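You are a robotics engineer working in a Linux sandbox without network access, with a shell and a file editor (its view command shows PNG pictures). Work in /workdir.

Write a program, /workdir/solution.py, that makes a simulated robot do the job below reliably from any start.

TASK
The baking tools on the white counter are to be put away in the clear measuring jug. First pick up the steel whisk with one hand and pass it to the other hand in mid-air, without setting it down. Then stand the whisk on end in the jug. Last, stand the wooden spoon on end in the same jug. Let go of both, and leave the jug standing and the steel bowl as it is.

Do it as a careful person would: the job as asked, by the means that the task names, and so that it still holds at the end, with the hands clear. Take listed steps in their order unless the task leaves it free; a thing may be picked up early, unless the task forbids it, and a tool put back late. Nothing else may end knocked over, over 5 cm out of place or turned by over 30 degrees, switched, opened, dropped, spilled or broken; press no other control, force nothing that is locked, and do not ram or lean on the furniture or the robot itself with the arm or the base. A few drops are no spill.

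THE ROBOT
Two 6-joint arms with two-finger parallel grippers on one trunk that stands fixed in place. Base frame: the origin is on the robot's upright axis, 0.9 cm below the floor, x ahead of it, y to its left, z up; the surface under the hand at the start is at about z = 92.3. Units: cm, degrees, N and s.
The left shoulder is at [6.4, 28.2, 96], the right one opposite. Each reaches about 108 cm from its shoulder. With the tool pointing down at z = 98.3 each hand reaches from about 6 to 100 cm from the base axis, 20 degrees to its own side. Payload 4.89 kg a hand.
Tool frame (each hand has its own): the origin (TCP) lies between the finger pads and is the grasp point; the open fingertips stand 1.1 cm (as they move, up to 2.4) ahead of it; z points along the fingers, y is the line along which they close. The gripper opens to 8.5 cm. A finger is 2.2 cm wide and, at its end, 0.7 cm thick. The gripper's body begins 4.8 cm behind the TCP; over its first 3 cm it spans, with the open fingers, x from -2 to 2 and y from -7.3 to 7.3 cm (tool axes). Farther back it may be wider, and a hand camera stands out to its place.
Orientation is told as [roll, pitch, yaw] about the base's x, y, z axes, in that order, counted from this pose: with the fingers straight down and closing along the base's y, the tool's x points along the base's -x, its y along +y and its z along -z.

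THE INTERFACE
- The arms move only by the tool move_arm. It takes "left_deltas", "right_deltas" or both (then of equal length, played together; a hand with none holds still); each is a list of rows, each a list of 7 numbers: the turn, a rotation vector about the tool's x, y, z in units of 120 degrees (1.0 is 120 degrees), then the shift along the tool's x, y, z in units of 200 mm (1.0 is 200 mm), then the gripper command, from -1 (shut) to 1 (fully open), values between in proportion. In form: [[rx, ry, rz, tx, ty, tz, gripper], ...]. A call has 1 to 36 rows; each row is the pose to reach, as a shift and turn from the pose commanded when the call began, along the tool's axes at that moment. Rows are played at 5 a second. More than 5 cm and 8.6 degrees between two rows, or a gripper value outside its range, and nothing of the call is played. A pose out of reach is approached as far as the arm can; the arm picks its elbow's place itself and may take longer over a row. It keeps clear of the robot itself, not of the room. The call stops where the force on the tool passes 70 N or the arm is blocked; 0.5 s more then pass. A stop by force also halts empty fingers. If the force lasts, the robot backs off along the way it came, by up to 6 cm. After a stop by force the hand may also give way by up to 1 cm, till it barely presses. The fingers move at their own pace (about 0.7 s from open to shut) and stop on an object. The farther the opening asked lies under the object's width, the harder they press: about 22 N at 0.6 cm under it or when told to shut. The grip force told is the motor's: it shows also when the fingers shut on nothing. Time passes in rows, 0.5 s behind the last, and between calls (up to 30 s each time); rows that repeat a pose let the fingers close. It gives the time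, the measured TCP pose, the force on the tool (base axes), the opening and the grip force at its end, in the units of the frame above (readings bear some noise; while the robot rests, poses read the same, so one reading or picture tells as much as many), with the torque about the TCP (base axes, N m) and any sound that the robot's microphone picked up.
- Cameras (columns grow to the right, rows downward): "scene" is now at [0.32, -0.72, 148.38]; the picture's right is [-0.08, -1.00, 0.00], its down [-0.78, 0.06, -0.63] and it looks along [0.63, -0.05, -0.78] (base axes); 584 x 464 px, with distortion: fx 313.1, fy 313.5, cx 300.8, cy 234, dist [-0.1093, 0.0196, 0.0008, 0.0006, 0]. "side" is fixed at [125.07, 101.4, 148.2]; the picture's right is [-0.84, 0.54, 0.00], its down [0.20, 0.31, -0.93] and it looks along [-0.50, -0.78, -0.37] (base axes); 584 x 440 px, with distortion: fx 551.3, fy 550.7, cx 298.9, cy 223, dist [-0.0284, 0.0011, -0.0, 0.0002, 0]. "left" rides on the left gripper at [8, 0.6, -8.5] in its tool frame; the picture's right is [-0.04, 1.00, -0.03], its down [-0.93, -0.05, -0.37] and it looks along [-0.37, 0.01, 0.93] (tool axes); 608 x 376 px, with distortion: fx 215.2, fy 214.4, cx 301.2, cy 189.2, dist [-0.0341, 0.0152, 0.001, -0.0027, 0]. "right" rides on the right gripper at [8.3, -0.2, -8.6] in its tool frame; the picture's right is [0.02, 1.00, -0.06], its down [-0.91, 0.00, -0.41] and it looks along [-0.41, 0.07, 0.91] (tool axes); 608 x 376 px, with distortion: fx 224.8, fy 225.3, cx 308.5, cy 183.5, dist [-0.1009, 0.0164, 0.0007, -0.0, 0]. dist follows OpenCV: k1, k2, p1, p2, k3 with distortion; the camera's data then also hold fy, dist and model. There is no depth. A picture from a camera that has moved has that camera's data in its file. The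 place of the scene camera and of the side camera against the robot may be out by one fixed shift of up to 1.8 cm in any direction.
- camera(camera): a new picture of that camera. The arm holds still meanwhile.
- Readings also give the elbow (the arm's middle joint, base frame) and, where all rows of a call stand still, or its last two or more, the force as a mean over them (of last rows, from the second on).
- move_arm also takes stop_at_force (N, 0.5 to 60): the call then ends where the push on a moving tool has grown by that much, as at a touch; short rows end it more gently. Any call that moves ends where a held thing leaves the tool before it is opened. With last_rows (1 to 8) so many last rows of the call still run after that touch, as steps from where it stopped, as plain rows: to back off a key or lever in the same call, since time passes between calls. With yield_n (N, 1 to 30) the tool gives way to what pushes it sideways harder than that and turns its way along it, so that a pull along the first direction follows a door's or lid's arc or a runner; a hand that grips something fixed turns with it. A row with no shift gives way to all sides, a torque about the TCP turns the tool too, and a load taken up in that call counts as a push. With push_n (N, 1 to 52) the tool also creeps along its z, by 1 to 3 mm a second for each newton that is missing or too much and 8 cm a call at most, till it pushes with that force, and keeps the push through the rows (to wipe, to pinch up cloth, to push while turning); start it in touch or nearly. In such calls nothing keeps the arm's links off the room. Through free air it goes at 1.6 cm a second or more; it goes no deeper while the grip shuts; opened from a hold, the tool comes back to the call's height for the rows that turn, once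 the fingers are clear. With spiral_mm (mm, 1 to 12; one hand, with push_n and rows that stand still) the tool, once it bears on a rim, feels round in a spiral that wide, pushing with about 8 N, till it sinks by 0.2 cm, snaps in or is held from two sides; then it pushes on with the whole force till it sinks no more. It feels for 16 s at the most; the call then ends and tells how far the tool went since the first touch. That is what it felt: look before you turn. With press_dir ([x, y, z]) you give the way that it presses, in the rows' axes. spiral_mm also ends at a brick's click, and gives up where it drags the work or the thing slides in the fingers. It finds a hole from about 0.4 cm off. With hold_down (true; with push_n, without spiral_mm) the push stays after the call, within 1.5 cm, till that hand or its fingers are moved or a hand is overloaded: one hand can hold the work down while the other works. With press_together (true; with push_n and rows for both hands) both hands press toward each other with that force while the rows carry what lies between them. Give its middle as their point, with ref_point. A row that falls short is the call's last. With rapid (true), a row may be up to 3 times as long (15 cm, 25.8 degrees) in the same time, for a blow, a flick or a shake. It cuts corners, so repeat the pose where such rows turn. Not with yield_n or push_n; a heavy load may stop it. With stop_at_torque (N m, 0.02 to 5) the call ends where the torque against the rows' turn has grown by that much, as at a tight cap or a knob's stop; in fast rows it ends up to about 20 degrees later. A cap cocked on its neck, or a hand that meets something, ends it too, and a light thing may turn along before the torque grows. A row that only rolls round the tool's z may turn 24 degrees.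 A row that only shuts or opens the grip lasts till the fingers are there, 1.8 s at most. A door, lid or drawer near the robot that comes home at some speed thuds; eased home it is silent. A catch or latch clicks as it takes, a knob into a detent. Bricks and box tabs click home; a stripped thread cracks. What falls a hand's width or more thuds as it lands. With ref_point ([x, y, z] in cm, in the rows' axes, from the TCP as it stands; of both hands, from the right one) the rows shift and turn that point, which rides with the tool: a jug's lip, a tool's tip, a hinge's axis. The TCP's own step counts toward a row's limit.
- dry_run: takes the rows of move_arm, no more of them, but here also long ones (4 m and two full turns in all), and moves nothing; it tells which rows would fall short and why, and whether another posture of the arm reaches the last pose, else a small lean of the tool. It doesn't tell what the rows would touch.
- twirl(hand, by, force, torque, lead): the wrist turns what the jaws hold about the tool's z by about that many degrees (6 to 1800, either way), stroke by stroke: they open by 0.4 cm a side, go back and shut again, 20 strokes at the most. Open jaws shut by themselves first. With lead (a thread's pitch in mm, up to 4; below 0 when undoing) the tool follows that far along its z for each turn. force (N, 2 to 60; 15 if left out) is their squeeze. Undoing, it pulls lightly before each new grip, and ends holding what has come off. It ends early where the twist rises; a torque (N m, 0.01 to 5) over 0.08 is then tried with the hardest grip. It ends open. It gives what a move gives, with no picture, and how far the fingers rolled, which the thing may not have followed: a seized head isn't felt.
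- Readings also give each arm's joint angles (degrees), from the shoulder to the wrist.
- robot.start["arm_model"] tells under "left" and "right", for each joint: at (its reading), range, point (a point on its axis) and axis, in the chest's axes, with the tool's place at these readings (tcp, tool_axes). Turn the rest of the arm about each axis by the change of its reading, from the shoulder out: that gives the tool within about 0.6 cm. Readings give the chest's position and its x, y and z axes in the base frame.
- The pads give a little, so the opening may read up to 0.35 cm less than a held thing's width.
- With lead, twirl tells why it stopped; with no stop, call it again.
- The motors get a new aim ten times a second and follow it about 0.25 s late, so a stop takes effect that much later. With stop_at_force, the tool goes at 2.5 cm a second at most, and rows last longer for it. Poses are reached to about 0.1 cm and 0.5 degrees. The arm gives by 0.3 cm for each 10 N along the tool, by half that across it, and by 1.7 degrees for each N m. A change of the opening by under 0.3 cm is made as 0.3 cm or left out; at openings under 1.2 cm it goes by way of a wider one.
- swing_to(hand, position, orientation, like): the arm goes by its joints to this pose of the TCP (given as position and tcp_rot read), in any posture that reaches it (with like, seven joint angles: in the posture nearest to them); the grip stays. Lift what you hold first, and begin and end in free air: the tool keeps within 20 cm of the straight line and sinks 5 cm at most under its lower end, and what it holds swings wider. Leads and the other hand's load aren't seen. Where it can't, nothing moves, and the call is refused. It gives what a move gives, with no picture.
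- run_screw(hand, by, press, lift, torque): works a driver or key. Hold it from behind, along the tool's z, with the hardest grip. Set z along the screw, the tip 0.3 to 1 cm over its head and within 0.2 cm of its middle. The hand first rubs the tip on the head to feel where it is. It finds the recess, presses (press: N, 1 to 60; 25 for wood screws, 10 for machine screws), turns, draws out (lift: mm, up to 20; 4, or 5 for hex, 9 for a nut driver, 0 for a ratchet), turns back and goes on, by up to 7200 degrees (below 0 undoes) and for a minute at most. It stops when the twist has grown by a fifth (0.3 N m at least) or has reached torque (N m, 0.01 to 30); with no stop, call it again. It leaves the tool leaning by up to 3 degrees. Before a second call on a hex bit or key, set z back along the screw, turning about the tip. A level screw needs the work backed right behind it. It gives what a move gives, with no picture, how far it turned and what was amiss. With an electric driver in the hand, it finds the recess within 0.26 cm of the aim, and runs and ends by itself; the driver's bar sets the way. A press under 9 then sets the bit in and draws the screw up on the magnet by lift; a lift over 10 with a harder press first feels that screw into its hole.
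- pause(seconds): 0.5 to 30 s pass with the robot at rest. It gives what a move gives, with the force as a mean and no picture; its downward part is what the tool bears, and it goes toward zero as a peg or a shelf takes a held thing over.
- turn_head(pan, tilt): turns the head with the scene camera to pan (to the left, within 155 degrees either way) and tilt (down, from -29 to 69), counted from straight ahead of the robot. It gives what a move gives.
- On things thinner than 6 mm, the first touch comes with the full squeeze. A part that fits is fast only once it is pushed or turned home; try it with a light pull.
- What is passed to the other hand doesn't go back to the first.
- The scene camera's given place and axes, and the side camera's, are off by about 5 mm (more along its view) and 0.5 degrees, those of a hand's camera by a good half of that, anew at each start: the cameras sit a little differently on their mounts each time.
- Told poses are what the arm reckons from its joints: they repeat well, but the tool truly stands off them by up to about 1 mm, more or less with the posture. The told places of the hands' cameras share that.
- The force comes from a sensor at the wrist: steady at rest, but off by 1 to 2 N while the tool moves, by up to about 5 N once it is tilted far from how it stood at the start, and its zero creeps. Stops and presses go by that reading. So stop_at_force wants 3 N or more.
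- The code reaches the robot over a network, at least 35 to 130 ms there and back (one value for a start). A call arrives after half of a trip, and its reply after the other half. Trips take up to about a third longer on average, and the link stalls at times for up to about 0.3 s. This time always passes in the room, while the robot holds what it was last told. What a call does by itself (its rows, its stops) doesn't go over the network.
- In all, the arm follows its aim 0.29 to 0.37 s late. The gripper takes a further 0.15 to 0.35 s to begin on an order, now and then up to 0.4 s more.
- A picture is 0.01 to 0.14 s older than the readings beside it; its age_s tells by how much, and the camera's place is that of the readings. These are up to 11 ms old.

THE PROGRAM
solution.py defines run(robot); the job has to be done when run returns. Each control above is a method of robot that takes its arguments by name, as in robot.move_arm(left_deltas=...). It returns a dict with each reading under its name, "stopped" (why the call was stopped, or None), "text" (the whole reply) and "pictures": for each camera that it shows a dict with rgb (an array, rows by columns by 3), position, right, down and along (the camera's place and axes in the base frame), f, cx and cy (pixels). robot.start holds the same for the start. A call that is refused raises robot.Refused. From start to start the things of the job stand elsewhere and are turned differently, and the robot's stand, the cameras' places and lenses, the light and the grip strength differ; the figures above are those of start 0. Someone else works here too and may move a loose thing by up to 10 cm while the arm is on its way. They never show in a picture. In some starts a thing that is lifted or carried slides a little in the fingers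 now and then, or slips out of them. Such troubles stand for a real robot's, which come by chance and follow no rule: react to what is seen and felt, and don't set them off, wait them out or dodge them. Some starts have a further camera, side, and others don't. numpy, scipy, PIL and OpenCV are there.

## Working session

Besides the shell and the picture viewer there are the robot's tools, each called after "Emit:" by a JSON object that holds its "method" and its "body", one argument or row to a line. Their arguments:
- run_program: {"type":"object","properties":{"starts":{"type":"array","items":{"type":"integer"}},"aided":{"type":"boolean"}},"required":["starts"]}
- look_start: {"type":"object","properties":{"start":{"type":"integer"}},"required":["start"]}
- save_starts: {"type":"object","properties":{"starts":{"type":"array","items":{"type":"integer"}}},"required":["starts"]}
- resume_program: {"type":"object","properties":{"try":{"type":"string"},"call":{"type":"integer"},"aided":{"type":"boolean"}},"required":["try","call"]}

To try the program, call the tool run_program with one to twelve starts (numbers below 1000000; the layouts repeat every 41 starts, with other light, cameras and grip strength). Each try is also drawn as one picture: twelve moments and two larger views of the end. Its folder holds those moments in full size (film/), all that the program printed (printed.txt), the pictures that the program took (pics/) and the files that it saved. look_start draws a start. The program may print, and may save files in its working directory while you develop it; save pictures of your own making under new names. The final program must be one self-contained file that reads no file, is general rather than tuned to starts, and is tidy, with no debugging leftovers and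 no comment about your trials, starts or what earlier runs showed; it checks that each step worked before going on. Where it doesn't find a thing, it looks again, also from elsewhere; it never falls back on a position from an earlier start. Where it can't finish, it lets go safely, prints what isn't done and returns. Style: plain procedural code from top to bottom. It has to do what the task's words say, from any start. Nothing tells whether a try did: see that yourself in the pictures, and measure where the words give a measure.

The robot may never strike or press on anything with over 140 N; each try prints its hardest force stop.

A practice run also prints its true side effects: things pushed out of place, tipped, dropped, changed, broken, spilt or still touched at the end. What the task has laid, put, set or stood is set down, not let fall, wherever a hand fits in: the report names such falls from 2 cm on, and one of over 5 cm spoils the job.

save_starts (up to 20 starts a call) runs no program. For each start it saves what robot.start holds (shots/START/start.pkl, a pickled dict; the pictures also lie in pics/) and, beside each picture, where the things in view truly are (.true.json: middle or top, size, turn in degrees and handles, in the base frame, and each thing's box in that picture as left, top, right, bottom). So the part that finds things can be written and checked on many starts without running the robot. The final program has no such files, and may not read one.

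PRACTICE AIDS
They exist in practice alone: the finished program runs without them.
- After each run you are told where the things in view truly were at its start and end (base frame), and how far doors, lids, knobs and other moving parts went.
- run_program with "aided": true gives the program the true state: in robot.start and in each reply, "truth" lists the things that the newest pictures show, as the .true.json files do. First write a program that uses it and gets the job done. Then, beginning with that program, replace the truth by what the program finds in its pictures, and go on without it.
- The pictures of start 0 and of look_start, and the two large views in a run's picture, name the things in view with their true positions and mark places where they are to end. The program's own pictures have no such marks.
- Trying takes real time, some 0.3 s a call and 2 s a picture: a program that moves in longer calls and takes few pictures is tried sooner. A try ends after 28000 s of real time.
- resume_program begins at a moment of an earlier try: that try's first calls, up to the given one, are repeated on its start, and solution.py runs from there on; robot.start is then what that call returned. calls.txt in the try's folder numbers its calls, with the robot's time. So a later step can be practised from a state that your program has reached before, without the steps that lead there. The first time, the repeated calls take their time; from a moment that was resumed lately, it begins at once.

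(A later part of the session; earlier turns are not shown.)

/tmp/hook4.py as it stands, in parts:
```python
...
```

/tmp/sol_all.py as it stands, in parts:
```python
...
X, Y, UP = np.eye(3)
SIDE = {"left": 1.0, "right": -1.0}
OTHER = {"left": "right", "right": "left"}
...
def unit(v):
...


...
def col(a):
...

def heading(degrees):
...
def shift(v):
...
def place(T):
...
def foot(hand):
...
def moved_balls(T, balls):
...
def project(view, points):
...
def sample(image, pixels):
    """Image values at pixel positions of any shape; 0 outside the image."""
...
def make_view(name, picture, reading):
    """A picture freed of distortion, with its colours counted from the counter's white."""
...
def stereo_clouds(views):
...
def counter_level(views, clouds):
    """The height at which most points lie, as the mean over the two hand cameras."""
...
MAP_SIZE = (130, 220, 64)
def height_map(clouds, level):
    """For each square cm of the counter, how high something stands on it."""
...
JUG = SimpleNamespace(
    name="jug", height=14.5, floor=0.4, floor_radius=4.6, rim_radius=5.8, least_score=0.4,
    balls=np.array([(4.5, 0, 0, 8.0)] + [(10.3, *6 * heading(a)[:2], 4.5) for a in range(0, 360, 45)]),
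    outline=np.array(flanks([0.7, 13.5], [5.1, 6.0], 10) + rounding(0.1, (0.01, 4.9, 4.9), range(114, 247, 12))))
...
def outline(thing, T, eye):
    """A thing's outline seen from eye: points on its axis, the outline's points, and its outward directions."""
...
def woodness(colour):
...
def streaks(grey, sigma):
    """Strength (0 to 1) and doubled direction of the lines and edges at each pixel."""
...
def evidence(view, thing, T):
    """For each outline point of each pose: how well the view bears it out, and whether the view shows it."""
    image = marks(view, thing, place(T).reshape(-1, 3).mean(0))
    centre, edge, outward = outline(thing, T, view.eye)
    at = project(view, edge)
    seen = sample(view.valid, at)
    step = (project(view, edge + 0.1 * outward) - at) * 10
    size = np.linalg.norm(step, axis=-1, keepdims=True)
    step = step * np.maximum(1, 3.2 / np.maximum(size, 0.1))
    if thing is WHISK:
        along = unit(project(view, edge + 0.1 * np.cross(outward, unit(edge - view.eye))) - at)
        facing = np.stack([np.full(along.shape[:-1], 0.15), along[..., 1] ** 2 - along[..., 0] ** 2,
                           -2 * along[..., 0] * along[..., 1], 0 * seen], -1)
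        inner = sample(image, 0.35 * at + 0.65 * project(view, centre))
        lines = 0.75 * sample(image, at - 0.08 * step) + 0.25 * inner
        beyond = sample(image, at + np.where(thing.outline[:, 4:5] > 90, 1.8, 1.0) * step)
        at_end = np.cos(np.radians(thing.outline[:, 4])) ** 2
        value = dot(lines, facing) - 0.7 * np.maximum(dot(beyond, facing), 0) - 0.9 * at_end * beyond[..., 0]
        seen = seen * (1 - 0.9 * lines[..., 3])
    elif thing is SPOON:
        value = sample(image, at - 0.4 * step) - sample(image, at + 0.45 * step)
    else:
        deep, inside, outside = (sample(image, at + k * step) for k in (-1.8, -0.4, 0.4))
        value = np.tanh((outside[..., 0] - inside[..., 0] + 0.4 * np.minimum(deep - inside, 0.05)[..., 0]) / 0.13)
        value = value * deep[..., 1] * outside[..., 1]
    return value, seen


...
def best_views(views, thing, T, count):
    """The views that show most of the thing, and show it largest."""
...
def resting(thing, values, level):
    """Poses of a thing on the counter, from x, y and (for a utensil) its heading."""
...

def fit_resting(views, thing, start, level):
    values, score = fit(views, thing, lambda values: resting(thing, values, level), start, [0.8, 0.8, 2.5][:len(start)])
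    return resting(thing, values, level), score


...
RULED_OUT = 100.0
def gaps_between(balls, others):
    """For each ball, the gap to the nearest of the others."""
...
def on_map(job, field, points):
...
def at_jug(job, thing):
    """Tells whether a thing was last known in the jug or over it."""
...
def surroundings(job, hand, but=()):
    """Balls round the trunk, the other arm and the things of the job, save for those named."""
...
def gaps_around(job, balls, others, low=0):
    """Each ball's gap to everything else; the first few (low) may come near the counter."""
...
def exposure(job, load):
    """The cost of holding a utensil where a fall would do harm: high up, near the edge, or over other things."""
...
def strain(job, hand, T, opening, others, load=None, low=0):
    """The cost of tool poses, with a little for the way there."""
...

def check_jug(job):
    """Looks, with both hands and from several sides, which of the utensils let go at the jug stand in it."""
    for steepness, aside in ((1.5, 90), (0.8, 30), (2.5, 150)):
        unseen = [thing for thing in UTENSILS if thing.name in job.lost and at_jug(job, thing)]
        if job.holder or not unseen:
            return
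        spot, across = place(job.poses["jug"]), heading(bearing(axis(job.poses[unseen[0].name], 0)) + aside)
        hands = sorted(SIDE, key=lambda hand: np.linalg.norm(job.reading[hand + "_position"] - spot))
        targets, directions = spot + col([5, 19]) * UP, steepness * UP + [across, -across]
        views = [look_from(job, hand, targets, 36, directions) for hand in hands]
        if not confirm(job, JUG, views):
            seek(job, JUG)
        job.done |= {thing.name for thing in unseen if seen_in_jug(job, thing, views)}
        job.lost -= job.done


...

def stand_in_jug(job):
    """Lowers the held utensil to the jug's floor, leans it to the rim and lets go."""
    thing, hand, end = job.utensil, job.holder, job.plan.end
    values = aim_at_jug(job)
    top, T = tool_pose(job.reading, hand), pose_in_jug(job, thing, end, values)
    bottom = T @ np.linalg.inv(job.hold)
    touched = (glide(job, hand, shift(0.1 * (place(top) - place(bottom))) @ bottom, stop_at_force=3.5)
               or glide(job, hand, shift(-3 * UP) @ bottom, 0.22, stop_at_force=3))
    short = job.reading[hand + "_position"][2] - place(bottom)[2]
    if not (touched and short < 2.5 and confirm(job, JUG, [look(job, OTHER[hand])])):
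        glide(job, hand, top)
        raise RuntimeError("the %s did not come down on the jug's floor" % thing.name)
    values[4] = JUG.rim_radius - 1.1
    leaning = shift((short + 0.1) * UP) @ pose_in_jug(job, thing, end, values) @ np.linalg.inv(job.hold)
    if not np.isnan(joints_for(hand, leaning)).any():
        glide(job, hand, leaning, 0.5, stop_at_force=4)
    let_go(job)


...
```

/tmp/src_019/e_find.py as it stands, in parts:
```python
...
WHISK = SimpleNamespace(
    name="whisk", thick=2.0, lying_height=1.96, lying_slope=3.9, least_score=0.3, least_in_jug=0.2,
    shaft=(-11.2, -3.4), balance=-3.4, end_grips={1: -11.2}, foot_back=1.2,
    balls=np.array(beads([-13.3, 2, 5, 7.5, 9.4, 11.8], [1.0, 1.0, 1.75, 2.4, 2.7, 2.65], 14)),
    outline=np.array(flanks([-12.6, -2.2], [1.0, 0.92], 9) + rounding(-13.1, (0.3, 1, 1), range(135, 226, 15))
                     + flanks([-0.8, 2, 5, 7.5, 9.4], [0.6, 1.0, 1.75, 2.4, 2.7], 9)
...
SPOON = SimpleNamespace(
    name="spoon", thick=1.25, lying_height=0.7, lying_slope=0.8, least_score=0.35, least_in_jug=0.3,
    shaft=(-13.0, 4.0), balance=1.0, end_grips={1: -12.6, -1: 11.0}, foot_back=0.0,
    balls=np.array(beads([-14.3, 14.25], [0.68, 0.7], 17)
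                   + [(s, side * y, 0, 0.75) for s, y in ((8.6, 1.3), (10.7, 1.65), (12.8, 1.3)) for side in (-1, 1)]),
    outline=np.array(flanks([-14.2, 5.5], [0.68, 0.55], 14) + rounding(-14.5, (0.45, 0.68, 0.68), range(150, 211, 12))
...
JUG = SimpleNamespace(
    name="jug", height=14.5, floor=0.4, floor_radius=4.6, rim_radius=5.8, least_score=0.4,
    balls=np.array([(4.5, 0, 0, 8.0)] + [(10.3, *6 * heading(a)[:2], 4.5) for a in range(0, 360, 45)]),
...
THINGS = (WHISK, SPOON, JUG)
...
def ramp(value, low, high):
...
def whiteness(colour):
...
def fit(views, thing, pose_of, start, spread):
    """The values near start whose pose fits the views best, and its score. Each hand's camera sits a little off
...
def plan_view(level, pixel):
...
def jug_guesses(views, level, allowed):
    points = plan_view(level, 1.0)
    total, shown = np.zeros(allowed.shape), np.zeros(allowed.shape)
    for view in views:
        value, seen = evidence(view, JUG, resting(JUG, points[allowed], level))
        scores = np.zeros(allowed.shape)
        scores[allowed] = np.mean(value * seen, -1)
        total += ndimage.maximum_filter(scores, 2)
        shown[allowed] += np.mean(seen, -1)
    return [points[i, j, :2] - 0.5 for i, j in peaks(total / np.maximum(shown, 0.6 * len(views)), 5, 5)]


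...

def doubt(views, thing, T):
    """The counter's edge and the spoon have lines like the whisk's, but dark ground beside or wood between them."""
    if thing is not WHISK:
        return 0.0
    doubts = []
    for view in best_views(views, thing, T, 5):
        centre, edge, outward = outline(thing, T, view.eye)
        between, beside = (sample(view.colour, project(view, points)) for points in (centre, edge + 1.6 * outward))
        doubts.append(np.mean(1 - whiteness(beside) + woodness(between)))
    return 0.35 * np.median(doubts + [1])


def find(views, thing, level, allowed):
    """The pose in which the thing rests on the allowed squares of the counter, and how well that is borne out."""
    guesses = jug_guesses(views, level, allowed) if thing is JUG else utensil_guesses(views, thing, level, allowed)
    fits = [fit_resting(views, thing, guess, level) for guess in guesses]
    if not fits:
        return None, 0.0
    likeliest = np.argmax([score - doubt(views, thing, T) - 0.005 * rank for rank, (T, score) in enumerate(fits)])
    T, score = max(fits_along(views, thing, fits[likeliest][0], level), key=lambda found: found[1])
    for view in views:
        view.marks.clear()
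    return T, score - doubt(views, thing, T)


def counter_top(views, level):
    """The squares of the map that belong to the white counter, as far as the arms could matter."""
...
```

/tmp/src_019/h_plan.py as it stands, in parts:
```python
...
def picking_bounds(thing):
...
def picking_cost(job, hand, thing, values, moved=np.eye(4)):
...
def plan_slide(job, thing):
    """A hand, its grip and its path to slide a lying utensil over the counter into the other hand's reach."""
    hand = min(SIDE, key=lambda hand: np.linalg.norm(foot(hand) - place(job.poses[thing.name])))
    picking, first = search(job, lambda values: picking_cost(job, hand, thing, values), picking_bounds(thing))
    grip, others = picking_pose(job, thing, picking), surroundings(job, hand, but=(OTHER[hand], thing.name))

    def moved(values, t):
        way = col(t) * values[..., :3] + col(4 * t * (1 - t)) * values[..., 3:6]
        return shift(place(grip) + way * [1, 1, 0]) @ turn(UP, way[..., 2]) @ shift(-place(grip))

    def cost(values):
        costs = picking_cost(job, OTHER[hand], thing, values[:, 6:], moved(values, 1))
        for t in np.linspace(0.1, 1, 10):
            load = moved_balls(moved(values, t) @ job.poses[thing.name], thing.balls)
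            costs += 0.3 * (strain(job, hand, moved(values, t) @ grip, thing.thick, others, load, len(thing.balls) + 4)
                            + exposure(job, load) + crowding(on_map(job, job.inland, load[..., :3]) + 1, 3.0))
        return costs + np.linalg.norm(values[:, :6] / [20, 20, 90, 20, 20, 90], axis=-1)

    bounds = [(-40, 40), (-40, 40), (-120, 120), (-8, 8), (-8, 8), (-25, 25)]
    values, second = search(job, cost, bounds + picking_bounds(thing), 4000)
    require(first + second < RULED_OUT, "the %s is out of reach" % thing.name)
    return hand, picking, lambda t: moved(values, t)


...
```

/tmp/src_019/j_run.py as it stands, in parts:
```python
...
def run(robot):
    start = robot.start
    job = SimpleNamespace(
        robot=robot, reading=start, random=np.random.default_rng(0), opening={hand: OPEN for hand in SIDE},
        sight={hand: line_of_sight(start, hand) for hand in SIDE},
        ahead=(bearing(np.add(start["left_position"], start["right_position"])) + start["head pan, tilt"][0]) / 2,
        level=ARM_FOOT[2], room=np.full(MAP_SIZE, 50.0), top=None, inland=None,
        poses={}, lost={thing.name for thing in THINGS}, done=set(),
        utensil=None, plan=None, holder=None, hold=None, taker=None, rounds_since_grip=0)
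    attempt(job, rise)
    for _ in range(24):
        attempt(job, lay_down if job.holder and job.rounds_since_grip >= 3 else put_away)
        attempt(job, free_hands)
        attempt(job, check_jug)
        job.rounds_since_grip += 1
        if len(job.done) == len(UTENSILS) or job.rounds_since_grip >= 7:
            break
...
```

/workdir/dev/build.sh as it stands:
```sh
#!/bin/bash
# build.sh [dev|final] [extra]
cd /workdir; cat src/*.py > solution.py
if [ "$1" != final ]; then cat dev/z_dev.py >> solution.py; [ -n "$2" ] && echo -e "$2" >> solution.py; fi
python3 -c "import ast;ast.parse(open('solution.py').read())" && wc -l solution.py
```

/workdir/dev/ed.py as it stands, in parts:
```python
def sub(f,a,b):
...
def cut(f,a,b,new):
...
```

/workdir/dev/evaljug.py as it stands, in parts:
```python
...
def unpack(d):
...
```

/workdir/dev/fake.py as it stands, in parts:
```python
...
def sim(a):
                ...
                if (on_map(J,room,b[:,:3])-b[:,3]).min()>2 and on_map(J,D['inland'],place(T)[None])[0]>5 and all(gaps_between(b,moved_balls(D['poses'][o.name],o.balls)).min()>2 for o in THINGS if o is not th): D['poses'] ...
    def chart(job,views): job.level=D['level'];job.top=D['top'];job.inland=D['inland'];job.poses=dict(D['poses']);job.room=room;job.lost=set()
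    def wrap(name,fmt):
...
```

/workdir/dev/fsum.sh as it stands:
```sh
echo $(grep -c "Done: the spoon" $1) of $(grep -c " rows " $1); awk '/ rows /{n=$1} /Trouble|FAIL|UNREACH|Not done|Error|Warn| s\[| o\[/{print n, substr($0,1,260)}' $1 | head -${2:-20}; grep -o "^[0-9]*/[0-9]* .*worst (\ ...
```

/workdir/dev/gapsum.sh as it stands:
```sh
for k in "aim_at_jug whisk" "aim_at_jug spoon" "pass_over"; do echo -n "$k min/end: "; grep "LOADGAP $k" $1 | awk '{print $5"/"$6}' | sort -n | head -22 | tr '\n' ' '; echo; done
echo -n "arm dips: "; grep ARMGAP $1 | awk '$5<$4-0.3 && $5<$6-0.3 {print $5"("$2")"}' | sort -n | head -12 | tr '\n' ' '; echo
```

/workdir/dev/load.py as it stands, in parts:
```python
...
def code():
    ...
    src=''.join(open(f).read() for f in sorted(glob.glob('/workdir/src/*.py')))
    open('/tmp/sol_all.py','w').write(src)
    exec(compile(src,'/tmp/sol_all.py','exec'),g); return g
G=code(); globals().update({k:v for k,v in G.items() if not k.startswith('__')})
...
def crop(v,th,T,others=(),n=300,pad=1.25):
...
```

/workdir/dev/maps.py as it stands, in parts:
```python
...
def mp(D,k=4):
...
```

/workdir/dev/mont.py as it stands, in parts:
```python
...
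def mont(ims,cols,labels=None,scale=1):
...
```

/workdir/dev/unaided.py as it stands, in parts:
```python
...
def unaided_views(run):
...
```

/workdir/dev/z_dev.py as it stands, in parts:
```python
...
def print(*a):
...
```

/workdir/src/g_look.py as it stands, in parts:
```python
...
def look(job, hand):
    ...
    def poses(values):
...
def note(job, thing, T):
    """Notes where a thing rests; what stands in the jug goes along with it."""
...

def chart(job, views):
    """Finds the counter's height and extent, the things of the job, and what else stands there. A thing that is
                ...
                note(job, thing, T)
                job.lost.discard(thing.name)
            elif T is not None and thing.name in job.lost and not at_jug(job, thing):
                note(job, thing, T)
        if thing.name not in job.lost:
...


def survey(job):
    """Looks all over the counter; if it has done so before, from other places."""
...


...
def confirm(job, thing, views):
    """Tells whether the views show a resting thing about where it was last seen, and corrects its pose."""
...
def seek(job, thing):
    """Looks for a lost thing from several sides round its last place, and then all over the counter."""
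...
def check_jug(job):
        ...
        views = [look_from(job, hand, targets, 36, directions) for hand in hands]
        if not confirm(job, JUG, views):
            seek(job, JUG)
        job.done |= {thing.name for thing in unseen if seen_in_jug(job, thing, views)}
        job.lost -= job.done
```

View /tmp/a.png

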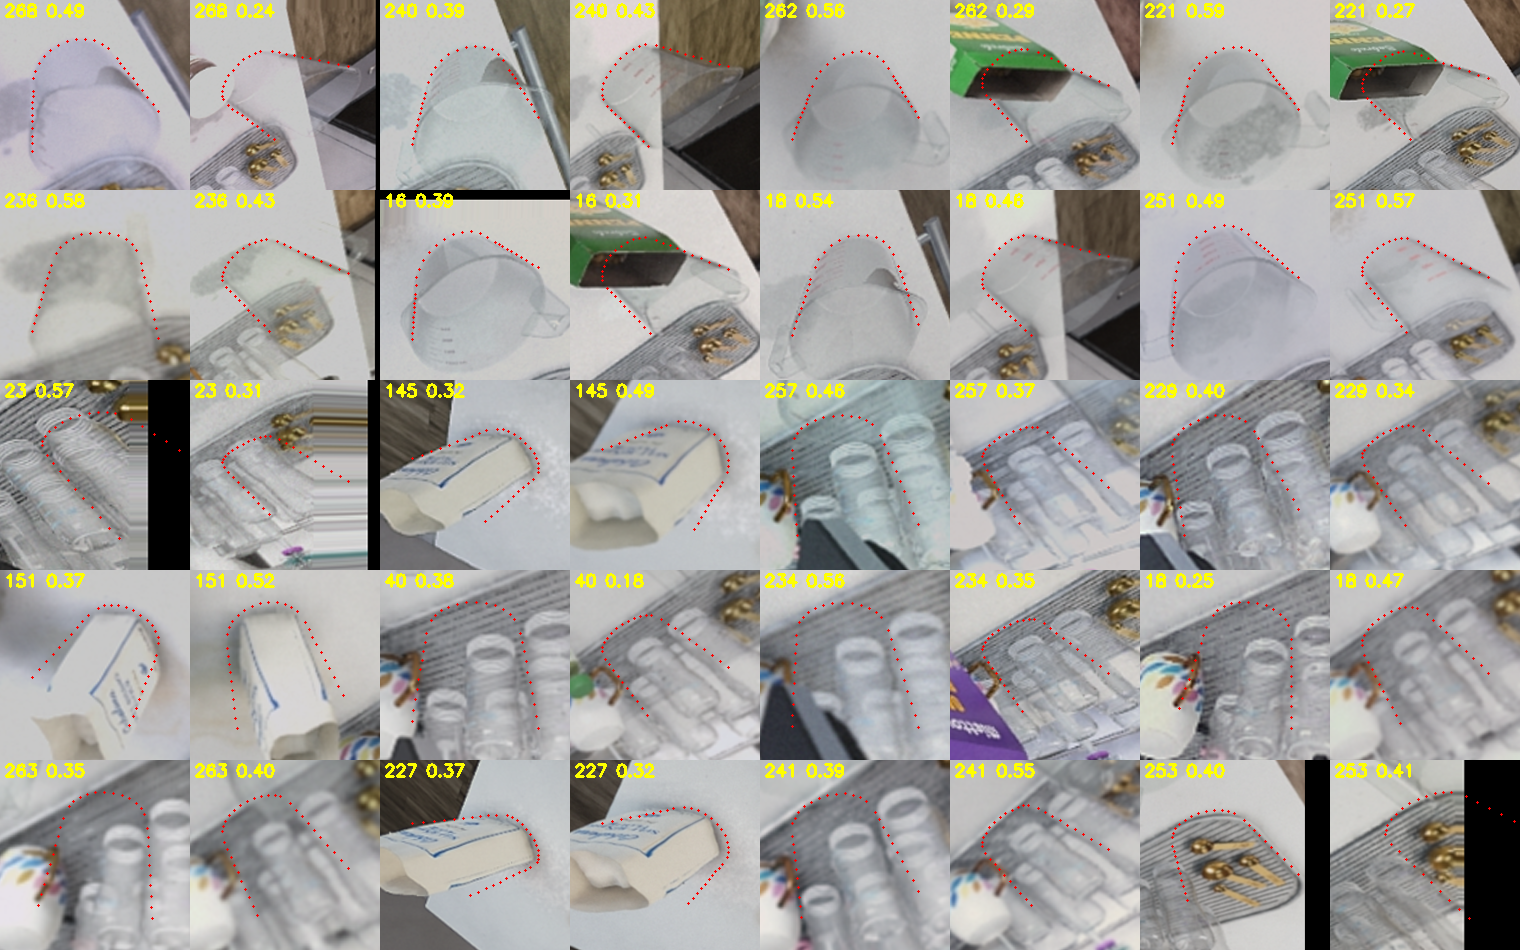

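```bash
cd /workdir; cat > /tmp/z.py <<'E'
import sys;sys.path.insert(0,'/workdir/dev')
from evaljug import *
O=pickle.load(open('/tmp/jugc.pkl','rb'))
def feat(run):
    D=pickle.load(open(glob.glob('/workdir/data/jug/*start%s.pkl'%run)[0],'rb'));V=[unpack(d) for d in D['V']];out=[]
    for v in V: v.st=streaks(v.grey,1.0)[...,0]
    for o in O:
        if o['run']!=run: continue
        T=resting(JUG,o['at'][:2],D['level']);B=[];W=[]
        for v in best_views(V,JUG,T,5):
            c,e,w=outline(JUG,T,v.eye);p=project(v,(c+e)/2);B.append(sample(v.st,p).mean());W.append(woodness(sample(v.colour,p)).mean())
        out.append(dict(o,busy=np.array(B),wood=np.array(W)))
    return out
with Pool(2) as p: O=sum(p.map(feat,sorted({o['run'] for o in O})),[])
pickle.dump(O,open('/tmp/jugc2.pkl','wb'))
E
OMP_NUM_THREADS=1 python3 /tmp/z.py; cat > /tmp/y.py <<'E'
import pickle,numpy as np
O=[o for o in pickle.load(open('/tmp/jugc2.pkl','rb')) if o['S']]
def sc(o,k):
    r=[]
    for h in ('left','right'):
        S=[s for s in o['S'] if s['hand']==h]
        if not S: continue
        t=sh=0
        for s in S:
            d,i,u,_=s['p'];v=np.tanh((u[:,0]-i[:,0]+0.4*np.minimum(d-i,0.05)[:,0])/k)*d[:,1]*u[:,1];t+=(v*s['seen']).mean();sh+=s['seen'].mean()
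        r.append(t/max(sh,0.6*len(S)))
    return np.mean(r)
def rep(name,f):
    T={};F={}
    for o in O:
        d=T if o['true']<2 else F if o['true']>3 else {}
        d[o['run']]=max(d.get(o['run'],-9),f(o))
    t=sorted(T.items(),key=lambda x:x[1]);g=sorted(F.items(),key=lambda x:-x[1])
    print(name,'T',' '.join('%s:%.2f'%x for x in t[:5]),'med %.2f'%np.median(list(T.values())),' F',' '.join('%s:%.2f'%x for x in g[:5]),' min margin %.2f'%min(T[k]-F.get(k,-9) for k in T))
for k in (0.13,0.09,0.06,0.04):
    for b in (0,0.4,0.8): rep('k%.2f b%.1f'%(k,b),lambda o:sc(o,k)+o['s']-sc(o,.13)-b*np.median(o['busy']))
print('busy true',np.percentile([np.median(o['busy']) for o in O if o['true']<2],[0,50,90,100]).round(2),'false',np.percentile([np.median(o['busy']) for o in O if o['true']>3 and o['s']>.3],[0,5,20,50,100]).round(2))
E
python3 /tmp/y.py
```

```text
k0.13 b0.0 T 268:0.42 240:0.45 262:0.46 221:0.51 236:0.51 med 0.68  F 23:0.47 145:0.44 257:0.44 229:0.42 151:0.41  min margin 0.05
k0.13 b0.4 T 268:0.35 240:0.37 236:0.39 262:0.40 21:0.43 med 0.60  F 145:0.24 11:0.22 151:0.20 227:0.19 23:0.19  min margin 0.16
k0.13 b0.8 T 268:0.27 236:0.28 240:0.28 21:0.31 11:0.32 med 0.52  F 11:0.11 243:0.04 145:0.03 151:-0.00 268:-0.00  min margin 0.21
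k0.09 b0.0 T 268:0.49 240:0.52 262:0.52 221:0.59 16:0.59 med 0.78  F 23:0.52 145:0.51 257:0.49 151:0.48 229:0.47  min margin 0.06
k0.09 b0.4 T 268:0.42 240:0.44 262:0.47 236:0.48 16:0.51 med 0.70  F 145:0.30 151:0.27 23:0.25 268:0.24 227:0.24  min margin 0.18
k0.09 b0.8 T 268:0.35 240:0.35 236:0.37 11:0.40 21:0.40 med 0.62  F 243:0.10 11:0.09 145:0.09 151:0.07 268:0.06  min margin 0.29
k0.06 b0.0 T 268:0.57 262:0.58 240:0.58 256:0.61 16:0.65 med 0.85  F 23:0.57 145:0.55 151:0.54 257:0.52 229:0.51  min margin 0.08
k0.06 b0.4 T 268:0.49 240:0.50 262:0.53 236:0.56 256:0.57 med 0.78  F 145:0.35 151:0.33 268:0.30 233:0.29 23:0.29  min margin 0.19
k0.06 b0.8 T 240:0.41 268:0.42 236:0.45 11:0.46 262:0.48 med 0.68  F 243:0.17 145:0.14 151:0.12 268:0.11 21:0.10  min margin 0.31
k0.04 b0.0 T 256:0.58 262:0.62 268:0.62 240:0.63 16:0.69 med 0.89  F 23:0.60 145:0.58 151:0.57 233:0.55 229:0.53  min margin 0.10
k0.04 b0.4 T 256:0.54 240:0.54 268:0.55 262:0.57 16:0.61 med 0.82  F 145:0.37 151:0.36 268:0.34 243:0.34 233:0.33  min margin 0.22
k0.04 b0.8 T 240:0.46 268:0.48 236:0.50 256:0.50 11:0.51 med 0.73  F 243:0.23 145:0.17 151:0.16 21:0.15 268:0.15  min margin 0.33
busy true [0.07 0.18 0.3  0.43] false [0.28 0.52 0.63 0.71 0.93]
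```

```bash
cd /workdir; cat > /tmp/z.py <<'E'
import sys;sys.path.insert(0,'/workdir/dev')
from load import *
from multiprocessing import Pool
src=open('/tmp/sol_all.py').read();assert ') / 0.13)' in src
GS={}
for k in (0.13,0.09,0.06):
    GS[k]={};exec(src.replace(') / 0.13)',') / %s)'%k),GS[k])
def one(f):
    L=pickle.load(open(f,'rb'));out=[];rs=np.random.default_rng(1)
    for e in L:
        if 'survey' in e['who'] or not {'stand_in_jug','check_jug'}&set(e['who']) or 'jug' not in e['truth'] or e['cam']==e['job']['holder']: continue
        t=np.array(e['truth']['jug']['top']);lv=e['job']['level']
        if abs(t[2]-0.4-lv)>1: continue
        v=make_view(e['cam'],e['pic'],e['reading']);T=resting(JUG,t[:2],lv)
        if not best_views([v],JUG,T,1): continue
        c,ed,w=outline(JUG,T,v.eye);r=dict(run=f.split('/')[-2],n=e['n'],who=e['who'][-1],busy=sample(streaks(v.grey,1.0)[...,0],project(v,(c+ed)/2)).mean(),steep=unit(v.eye-place(T))[2])
        d=(heading(rs.uniform(0,360))*rs.uniform(4,10))[:2];j=rs.normal(size=2)*0.4
        for k,g in GS.items():
            U,s=g['fit_resting']([v],g['JUG'],t[:2]+j,lv);W,s2=g['fit_resting']([v],g['JUG'],t[:2]+d,lv)
            r[k]=(s,np.linalg.norm(place(U-T)),s2 if np.linalg.norm(place(W-T))>2.5 and np.linalg.norm(place(W)[:2]-t[:2]-d)<2.5 else 0)
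        out.append(r)
    return out
with Pool(2) as p: O=sum(p.map(one,sorted(glob.glob('/workdir/runs/01[6-9]*/dev.pkl')+glob.glob('/workdir/runs/02*/dev.pkl'))),[])
print(len(O))
for k in GS:
    A=np.array([o[k] for o in O]);print(k,'true',np.percentile(A[:,0],[0,1,3,10,50]),'err',np.percentile(A[:,1],[50,90,99,100]),'false',np.percentile(A[:,2],[50,90,97,99,100]))
    C=[o for o in O if o['who']=='check_jug'];print('   with doubt',np.percentile([o[k][0]-0.8*max(o['busy']-0.25,0) for o in C],[0,3,10,50]))
print('busy in check_jug',np.percentile([o['busy'] for o in C],[0,50,90,100]))
E
time OMP_NUM_THREADS=1 python3 /tmp/z.py
```

```text
511
0.13 true [0.28 0.38 0.43 0.52 0.69] err [0.33 0.65 1.06 1.22] false [0.12 0.28 0.34 0.41 0.5 ]
   with doubt [0.1  0.26 0.34 0.57]
0.09 true [0.35 0.45 0.51 0.59 0.78] err [0.33 0.7  1.06 1.2 ] false [0.15 0.32 0.39 0.46 0.57]
   with doubt [0.16 0.32 0.41 0.67]
0.06 true [0.42 0.53 0.57 0.67 0.85] err [0.34 0.71 1.04 1.29] false [0.18 0.36 0.44 0.54 0.62]
   with doubt [0.24 0.37 0.49 0.74]
busy in check_jug [0.18 0.38 0.53 0.64]
real	0m47.839s
user	1m28.701s
sys	0m3.124s
```

```bash
cd /workdir; cat > /tmp/e.py <<'E'
from ed import *
sub('e_find.py',') / 0.13)',') / 0.08)')
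sub('e_find.py','rim_radius=5.8, least_score=0.4,','rim_radius=5.8, least_score=0.42,')
sub('e_find.py','0.6 * len(views)), 5, 5)]','0.6 * len(views)), 5, 8)]')
cut('e_find.py','def doubt(','def find(','''def doubt(views, thing, T):
    """What speaks against a fit. The counter's edge and the spoon have lines like the whisk's, but dark ground beside
    or wood between them; glassware and bags have outlines like the jug's, but are not plain within them."""
    doubts = []
    for view in best_views(views, thing, T, 5):
        centre, edge, outward = outline(thing, T, view.eye)
        if thing is WHISK:
            between, beside = (sample(view.colour, project(view, points)) for points in (centre, edge + 1.6 * outward))
            doubts.append(0.35 * np.mean(1 - whiteness(beside) + woodness(between)))
        elif thing is JUG:
            lines = sample(streaks(view.grey, 1.0)[..., 0], project(view, (centre + edge) / 2))
            doubts.append(0.35 * ramp(lines.mean(), 0.25, 0.65))
    return 0.0 if thing is SPOON else np.median(doubts + [0.35])


''')
cut('g_look.py','def chart(','def survey(','''def rub_out(job):
    """Takes the things of the job off the map of what else stands on the counter, once their places are known."""
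    heights = job.heights
    tops = np.concatenate([plan_view(job.level, 1.0) + col(heights) * UP, col(0 * heights)], -1)
    for thing in THINGS:
        if thing.name in job.mapped - job.lost:
            gaps = gaps_between(tops, moved_balls(job.poses[thing.name], thing.balls))
            heights[gaps < (1.5 if thing is JUG else np.where(heights < 7, 4, 2))] = 0
    job.mapped &= job.lost
    patches, _ = ndimage.label(heights, np.ones((3, 3)))
    solid = (patches > 0) & (np.bincount(patches.ravel())[patches] >= 7)
    job.room = ndimage.distance_transform_edt(np.arange(MAP_SIZE[2]) > col(np.where(solid, heights, -1)))


def chart(job, views):
    """Finds the counter's height and extent, the things of the job, and what else stands there. A thing that is
    not clearly seen stays lost, and its likeliest place is noted for a closer look."""
    clouds = stereo_clouds(views)
    job.level = counter_level(views, clouds)
    job.top = counter_top(views, job.level)
    job.inland = ndimage.distance_transform_edt(job.top) - ndimage.distance_transform_edt(~job.top)
    squares = plan_view(job.level, 1.0)
    near = job.top & (np.minimum(*(np.linalg.norm(squares - foot(hand), axis=-1) for hand in SIDE)) < 116)
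    for thing in THINGS:
        if thing.name not in job.done:
            T, score = find(views[6::3] + views[-2:-1] if thing is JUG else views, thing, job.level, near)
            if score > thing.least_score:
                note(job, thing, T)
                job.lost.discard(thing.name)
            elif T is not None and thing.name in job.lost and not at_jug(job, thing):
                note(job, thing, T)
    job.heights, job.mapped = height_map(clouds, job.level), {thing.name for thing in THINGS}
    rub_out(job)


''')
sub('g_look.py','''                    job.lost.discard(thing.name)
                    return
''','''                    job.lost.discard(thing.name)
                    return rub_out(job)
''')
sub('g_look.py','''        if not confirm(job, JUG, views):
            seek(job, JUG)
''','''        job.lost.discard("jug")
        if not confirm(job, JUG, views):
            seek(job, JUG)
''')
sub('g_look.py','''        job.lost -= job.done
''','''        job.lost -= job.done
        rub_out(job)
''')
sub('j_run.py','top=None, inland=None,','top=None, inland=None, heights=None, mapped=set(),')
cut('h_plan.py','''        costs = picking_cost(job, OTHER[hand], thing, values[:, 6:], moved(values, 1))''','    bounds = [(-40, 40), (-40, 40)','''        costs = picking_cost(job, OTHER[hand], thing, values[:, 6:], moved(values, 1))
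        good, on_the_way = costs < RULED_OUT, []
        for t in np.linspace(0.05, 1, 20):
            step = moved(values[good], t)
            load = moved_balls(step @ job.poses[thing.name], thing.balls)
            on_the_way.append(strain(job, hand, step @ grip, thing.thick, others, load, len(thing.balls) + 4)
                              + exposure(job, load) + np.exp(-on_map(job, job.inland, load[..., :3]) / 3).sum(-1))
        costs[good] += np.max(on_the_way, 0) + 2 * np.mean(on_the_way, 0)
        return costs + np.linalg.norm(values[:, :6] / [20, 20, 90, 20, 20, 90], axis=-1)

''')
sub('h_plan.py','bounds + picking_bounds(thing), 4000)','bounds + picking_bounds(thing), 8000)')
sub('dev/fake.py','job.room=room;job.lost=set()','job.room=room;job.lost=set();job.heights=np.maximum(D["heights_"]-1.0,0)')
E
PYTHONPATH=dev python3 /tmp/e.py; awk 'length>120' src/*.py; cat > /tmp/z.py <<'E'
import sys;sys.path.insert(0,'/workdir/dev')
from unaided import *
from maps import mp
import time
V=unaided_views('022_start269')[:16];st=pickle.load(open('/workdir/shots/269/start.pkl','rb'))
job=SimpleNamespace(poses={},lost={t.name for t in THINGS},done=set(),reading=st)
f=G['find']
def fw(*a):
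    r=f(*a);print(a[1].name,place(r[0]),r[1]);return r
G['find']=fw
chart(job,V);print(job.lost,job.mapped);job.lost=set();rub_out(job);print(job.mapped)
ims=[]
for seed in range(4):
    job.random=np.random.default_rng(seed);t=time.time()
    hand,picking,moved=plan_slide(job,WHISK);Ts=moved(np.linspace(0,1,100))@job.poses['whisk'];B=moved_balls(Ts,WHISK.balls)
    print(hand,picking,'gap %.1f'%gaps_around(job,B,surroundings(job,hand,but=('right','whisk')),99).min(),'inland %.1f'%on_map(job,job.inland,B[...,:3]).min(),'cpu %.1f'%(time.time()-t))
    D=dict(vars(job));D['heights_']=(job.room==0).sum(-1)
    ims.append(np.min([mp(dict(D,poses=dict(job.poses,whisk=T))) for T in Ts[::33]],0))
cv2.imwrite('/tmp/a.png',mont(ims,4,list('0123'),1))
E
OMP_NUM_THREADS=1 python3 /tmp/z.py
```

```text
whisk [79.63 39.44 91.81] 0.2549099650198417
spoon [59.91 60.05 90.55] 0.4678087905822175
jug [72.28 76.63 89.85] 0.780537869669849
{'whisk'} {'whisk'}
set()Traceback (most recent call last):
  File "/tmp/z.py", line 15, in <module>
    hand,picking,moved=plan_slide(job,WHISK);Ts=moved(np.linspace(0,1,100))@job.poses['whisk'];B=moved_balls(Ts,WHISK.balls)
                       ~~~~~~~~~~^^^^^^^^^^^
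  File "/tmp/sol_all.py", line 1192, in plan_slide
    require(first + second < RULED_OUT, "the %s is out of reach" % thing.name)
    ~~~~~~~^^^^^^^^^^^^^^^^^^^^^^^^^^^^^^^^^^^^^^^^^^^^^^^^^^^^^^^^^^^^^^^^^^^
  File "/tmp/sol_all.py", line 691, in require
    raise RuntimeError(trouble)
RuntimeError: the whisk is out of reach
```

```bash
cd /workdir; cat > /tmp/z.py <<'E'
import sys;sys.path.insert(0,'/workdir/dev')
from unaided import *
from maps import mp
import time
V=unaided_views('022_start269')[:18];st=pickle.load(open('/workdir/shots/269/start.pkl','rb'))
job=SimpleNamespace(poses={},lost={t.name for t in THINGS},done=set(),reading={k:v for k,v in st.items() if k!='pictures'})
chart(job,V[:16]);H0=job.heights.copy();job.lost=set();rub_out(job)
pickle.dump((job,H0),open('/tmp/job269.pkl','wb'))
print(find(V[16:],WHISK,job.level,job.top))
np.set_printoptions(threshold=9999)
for H in (H0,job.heights):
    print('\n'.join(''.join('%x'%min(15,int(h)) if h else '.' for h in r) for r in H[58:84,124:156]));print()
E
OMP_NUM_THREADS=1 python3 /tmp/z.py
```

```text
(array([[ 0.57,  0.82, -0.04, 78.47],
       [-0.82,  0.57,  0.06, 40.23],
       [ 0.07,  0.  ,  1.  , 91.81],
       [ 0.  ,  0.  ,  0.  ,  1.  ]]), np.float64(0.44429212894910164))
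................................
................................
................................
....................44..........
....................44..........
...................4444.........
....................444.........
....................444.........
...............4..4.4..4........
...............4444.............
...............4444.............
..............44444.............
..........45.454................
.......5545554.4................
.......56655554.................
...4445666675544................
..444556686754..................
..445657676654..................
..45556766655...................
..45566666.5.4..................
...555555..4....................
...445454.......................
.....4..........................
................................
................................
.........................c......

................................
................................
................................
................................
................................
................................
................................
................................
................................
................................
................................
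................................
................................
.......55.......................
.......566......................
...4445666.7....................
..44455668.7....................
..44565767......................
..4555676.......................
..455666........................
...55...........................
...4............................
................................
................................
................................
.........................c......
```

```bash
cd /workdir; cat > /tmp/z.py <<'E'
import sys;sys.path.insert(0,'/workdir/dev')
from load import *
from maps import mp
import time
job,H0=pickle.load(open('/tmp/job269.pkl','rb'));job.heights=H0;job.mapped={'whisk'};job.poses['whisk']=resting(WHISK,np.array([78.47,40.23,-55.2]),job.level);rub_out(job)
print('\n'.join(''.join('%x'%min(15,int(h)) if h else '.' for h in r) for r in job.heights[70:82,124:146]))
ims=[]
for seed in range(4):
    job.random=np.random.default_rng(seed);t=time.time()
    try: hand,picking,moved=plan_slide(job,WHISK)
    except RuntimeError as e: print(e);continue
    Ts=moved(np.linspace(0,1,100))@job.poses['whisk'];B=moved_balls(Ts,WHISK.balls)
    print(hand,picking,'gap %.1f'%gaps_around(job,B,surroundings(job,hand,but=('right','whisk')),99).min(),'inland %.1f'%on_map(job,job.inland,B[...,:3]).min(),'cpu %.1f'%(time.time()-t))
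    D=dict(vars(job));D['heights_']=(job.room==0).sum(-1)
    ims.append(np.min([mp(dict(D,poses=dict(job.poses,whisk=T))) for T in Ts[::33]],0))
if ims: cv2.imwrite('/tmp/a.png',mont(ims,4,list('0123'),1))
E
OMP_NUM_THREADS=1 python3 /tmp/z.py
```

```text
......................
......................
......................
...........7..........
.........8.7..........
......................
......................
......................
......................
......................
......................
......................
left [-11.2    3.13  -0.62   0.98] gap 5.6 inland 6.5 cpu 2.4
left [-11.2    3.09  -0.63   0.99] gap 4.2 inland 7.1 cpu 2.2
left [-11.2    3.02  -0.57   0.68] gap 5.0 inland 6.6 cpu 2.2
left [-11.2    3.27  -0.59   0.55] gap 5.2 inland 5.8 cpu 2.4
```

View /tmp/a.png

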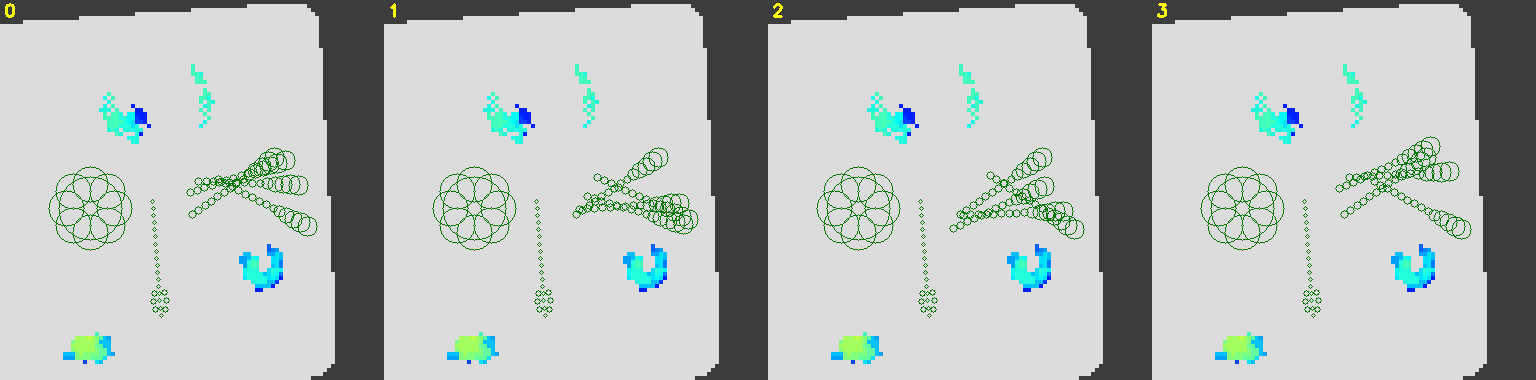

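```bash
cd /workdir; cat > /tmp/z.py <<'E'
import sys;sys.path.insert(0,'/workdir/dev')
from evaljug import *
def one(f):
    D=pickle.load(open(f,'rb'));V=[unpack(d) for d in D['V']];sq=plan_view(D['level'],1.0)
    near=D['top']&(np.minimum(*(np.linalg.norm(sq-foot(h),axis=-1) for h in SIDE))<116)
    T,s=find(V,JUG,D['level'],near);U,s2=find(V,JUG,D['level'],near&(np.linalg.norm(sq[...,:2]-D['t'][:2],axis=-1)>9))
    return s,np.linalg.norm(place(T)[:2]-D['t'][:2]),s2
with Pool(2) as p: A=np.array(p.map(one,sorted(glob.glob('/workdir/data/jug/*.pkl'))))
print('true',np.sort(A[:,0])[:6],'err',np.sort(A[:,1])[-4:],'false',np.sort(A[:,2])[-6:])
E
OMP_NUM_THREADS=1 python3 /tmp/z.py; OMP_NUM_THREADS=1 HOOK=/tmp/hook4.py python3 dev/fake.py 2 > /tmp/f1.txt; bash dev/fsum.sh /tmp/f1.txt 12; bash dev/gapsum.sh /tmp/f1.txt
```

```text
true [0.51 0.51 0.55 0.57 0.58 0.61] err [0.79 0.82 0.97 1.45] false [0.27 0.27 0.3  0.31 0.34 0.47]
39 of 40
2/2  s r e1 slFalse [-11. 0. 0. 1.] c2000004 s[-9.4 -0.1 0 1] c2000004 s[-33.4 4.6 7.1 1.9 2.9 -0.3 -4.4 5.7 1.4 0.7] c103.5 Trouble: the spoon is out of reach ['put_away' 'slide_nearer' 'plan_slide']
2/2  s l e-1 slFalse [3. 0. 0. 1.] c2000004 s[2 -0.2 -0 0.1] c2000004 s[-19 7.3 67.2 -8 -1.7 -12.9 3.9 -3.4 -1.7 1] c103.6 Trouble: the spoon is out of reach ['put_away' 'slide_nearer' 'plan_slide']
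2/2  s l e-1 slFalse [3. 0. 0. 1.] c2000004 s[-13 0.2 -0 0.9] c2000004 s[-13.5 -4.8 84.1 1.5 7.8 -19.7 1.4 -44.8 -0.3 0.1] c104.3 Trouble: the spoon is out of reach ['put_away' 'slide_nearer' 'plan_slide']
2/2  s l e1 slFalse [-12. 0. 0. 1.] c2000004 s[-12.9 0.1 0 0.3] c2000004 s[-26.6 13.7 37.8 -1.8 2.6 -6.1 -11.6 0 -1.2 0.8] c103.7 Trouble: the spoon is out of reach ['put_away' 'slide_nearer' 'plan_slide']
2/2  s l e1 slFalse [-10. 0. -0. 1.] c2000004 s[-12.6 -0 -0 0.2] c2000004 s[-12.8 -1.1 89.1 -2.2 -0.4 18.6 0.7 -44.7 -0.3 0.4] c104.3 Trouble: the spoon is out of reach ['put_away' 'slide_nearer' 'plan_slide']
2/2  s l e1 slFalse [-13. 0. 0. 0.] c2000004 s[-2.3 0.1 0 0.3] c2000004 s[-13.2 19.9 -58.5 4.2 7.2 0.6 -12.9 0.4 -1.3 0.2] c103.9 Trouble: the spoon is out of reach ['put_away' 'slide_nearer' 'plan_slide']
2/2 Not done: the spoon does not stand in the jug.
23/2  w l e1 slTrue [-3. -4. 1. 0.] c1000001 s[-11.2 3.9 0.5 0.5] c0.8 s[2.8 -2.7 -65.2 -0.3 3.8 4.1 -3.5 -37.6 -2.4 0.4] c8 
aim_at_jug whisk min/end: 4.1/7.6 4.1/7.7 4.2/7.2 4.2/7.4 4.2/7.7 4.2/7.8 4.3/7.1 4.3/7.3 4.3/7.5 4.3/7.8 4.4/7.6 4.4/7.7 4.5/7 4.5/7.2 4.5/7.3 4.5/7.8 4.6/7.6 4.7/7.2 4.7/7.5 4.8/7.2 4.8/7.3 4.8/7.6 
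aim_at_jug spoon min/end: 1.6/1.8 2.2/5.5 2.3/2.3 2.4/2.4 2.8/3.7 2.9/3.3 3/3 3.1/3.1 3.1/3.4 3.2/3.2 3.3/3.3 3.4/3.4 3.5/3.8 3.5/4.5 3.9/4 3.9/6.1 4.1/5.1 4.2/4.2 4.2/5.1 4.2/5.2 4.3/4.3 4.3/4.4 
pass_over min/end: 3.1/4.2 3.2/3.8 3.5/3.9 3.5/4.4 3.7/3.7 3.7/3.7 3.7/4.3 3.7/4.5 3.7/4.6 3.8/3.8 3.8/4.3 3.8/5.1 3.9/3.9 3.9/3.9 4/4 4/4.2 4.1/4.1 4.1/4.1 4.1/5.4 4.2/4.2 4.2/4.8 4.3/4.3 
arm dips: 2.5(pass_over) 2.7(park) 3(park) 3.2(look_from) 3.4(look_from) 3.5(grip_lying) 3.5(look_from) 3.5(pass_over) 3.6(look_from) 3.6(pass_over) 3.7(look_from) 3.7(look_from) 
```

```bash
cd /workdir; cat > /tmp/z.py <<'E'
import sys;sys.path.insert(0,'/workdir/dev')
from evaljug import *
from unaided import unaided_views
def one(f):
    D=pickle.load(open(f,'rb'));V=[unpack(d) for d in D['V']];sq=plan_view(D['level'],1.0)
    near=D['top']&(np.minimum(*(np.linalg.norm(sq-foot(h),axis=-1) for h in SIDE))<116)
    U,s2=find(V,JUG,D['level'],near&(np.linalg.norm(sq[...,:2]-D['t'][:2],axis=-1)>9))
    if s2>0.33: print(f[-16:],place(U),D['t'],round(s2,2),'true',round(find(V,JUG,D['level'],near)[1],2),[v.name for v in best_views(V,JUG,U,5)],flush=True)
with Pool(2) as p: p.map(one,sorted(glob.glob('/workdir/data/jug/*.pkl')))
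V=unaided_views('022_start276')[16:];T=resting(JUG,np.array([103.2,15.8]),92.1)
V=[v for v in V if best_views([v],JUG,T,1) and np.linalg.norm(v.eye-place(T))<58][-10:]
cv2.imwrite('/tmp/a.png',mont([crop(v,JUG,shift(4*UP)@T,[(T,(0,0,255))],n=300,pad=2.0) for v in V],5,[v.file for v in V],1))
E
OMP_NUM_THREADS=1 python3 /tmp/z.py
```

```text
012_start103.pkl [36.43 35.2  91.8 ] [51.7 87.  92.4] 0.47 true 0.69 ['left']
019_start243.pkl [ 90.27 -25.78  91.7 ] [95.9 20.4 92.3] 0.34 true 0.62 ['right', 'left', 'right', 'left', 'left']
```

View /tmp/a.png

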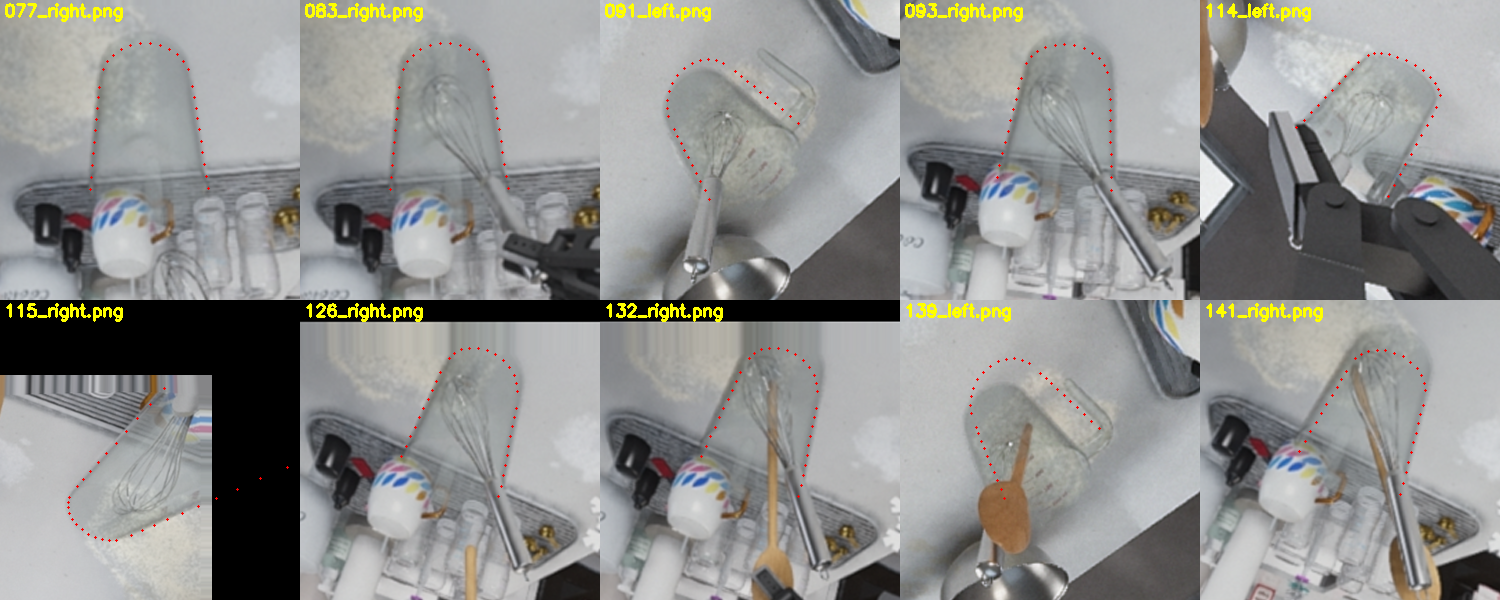

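```bash
cd /workdir; bash dev/build.sh dev
```

```text
1571 solution.py
```

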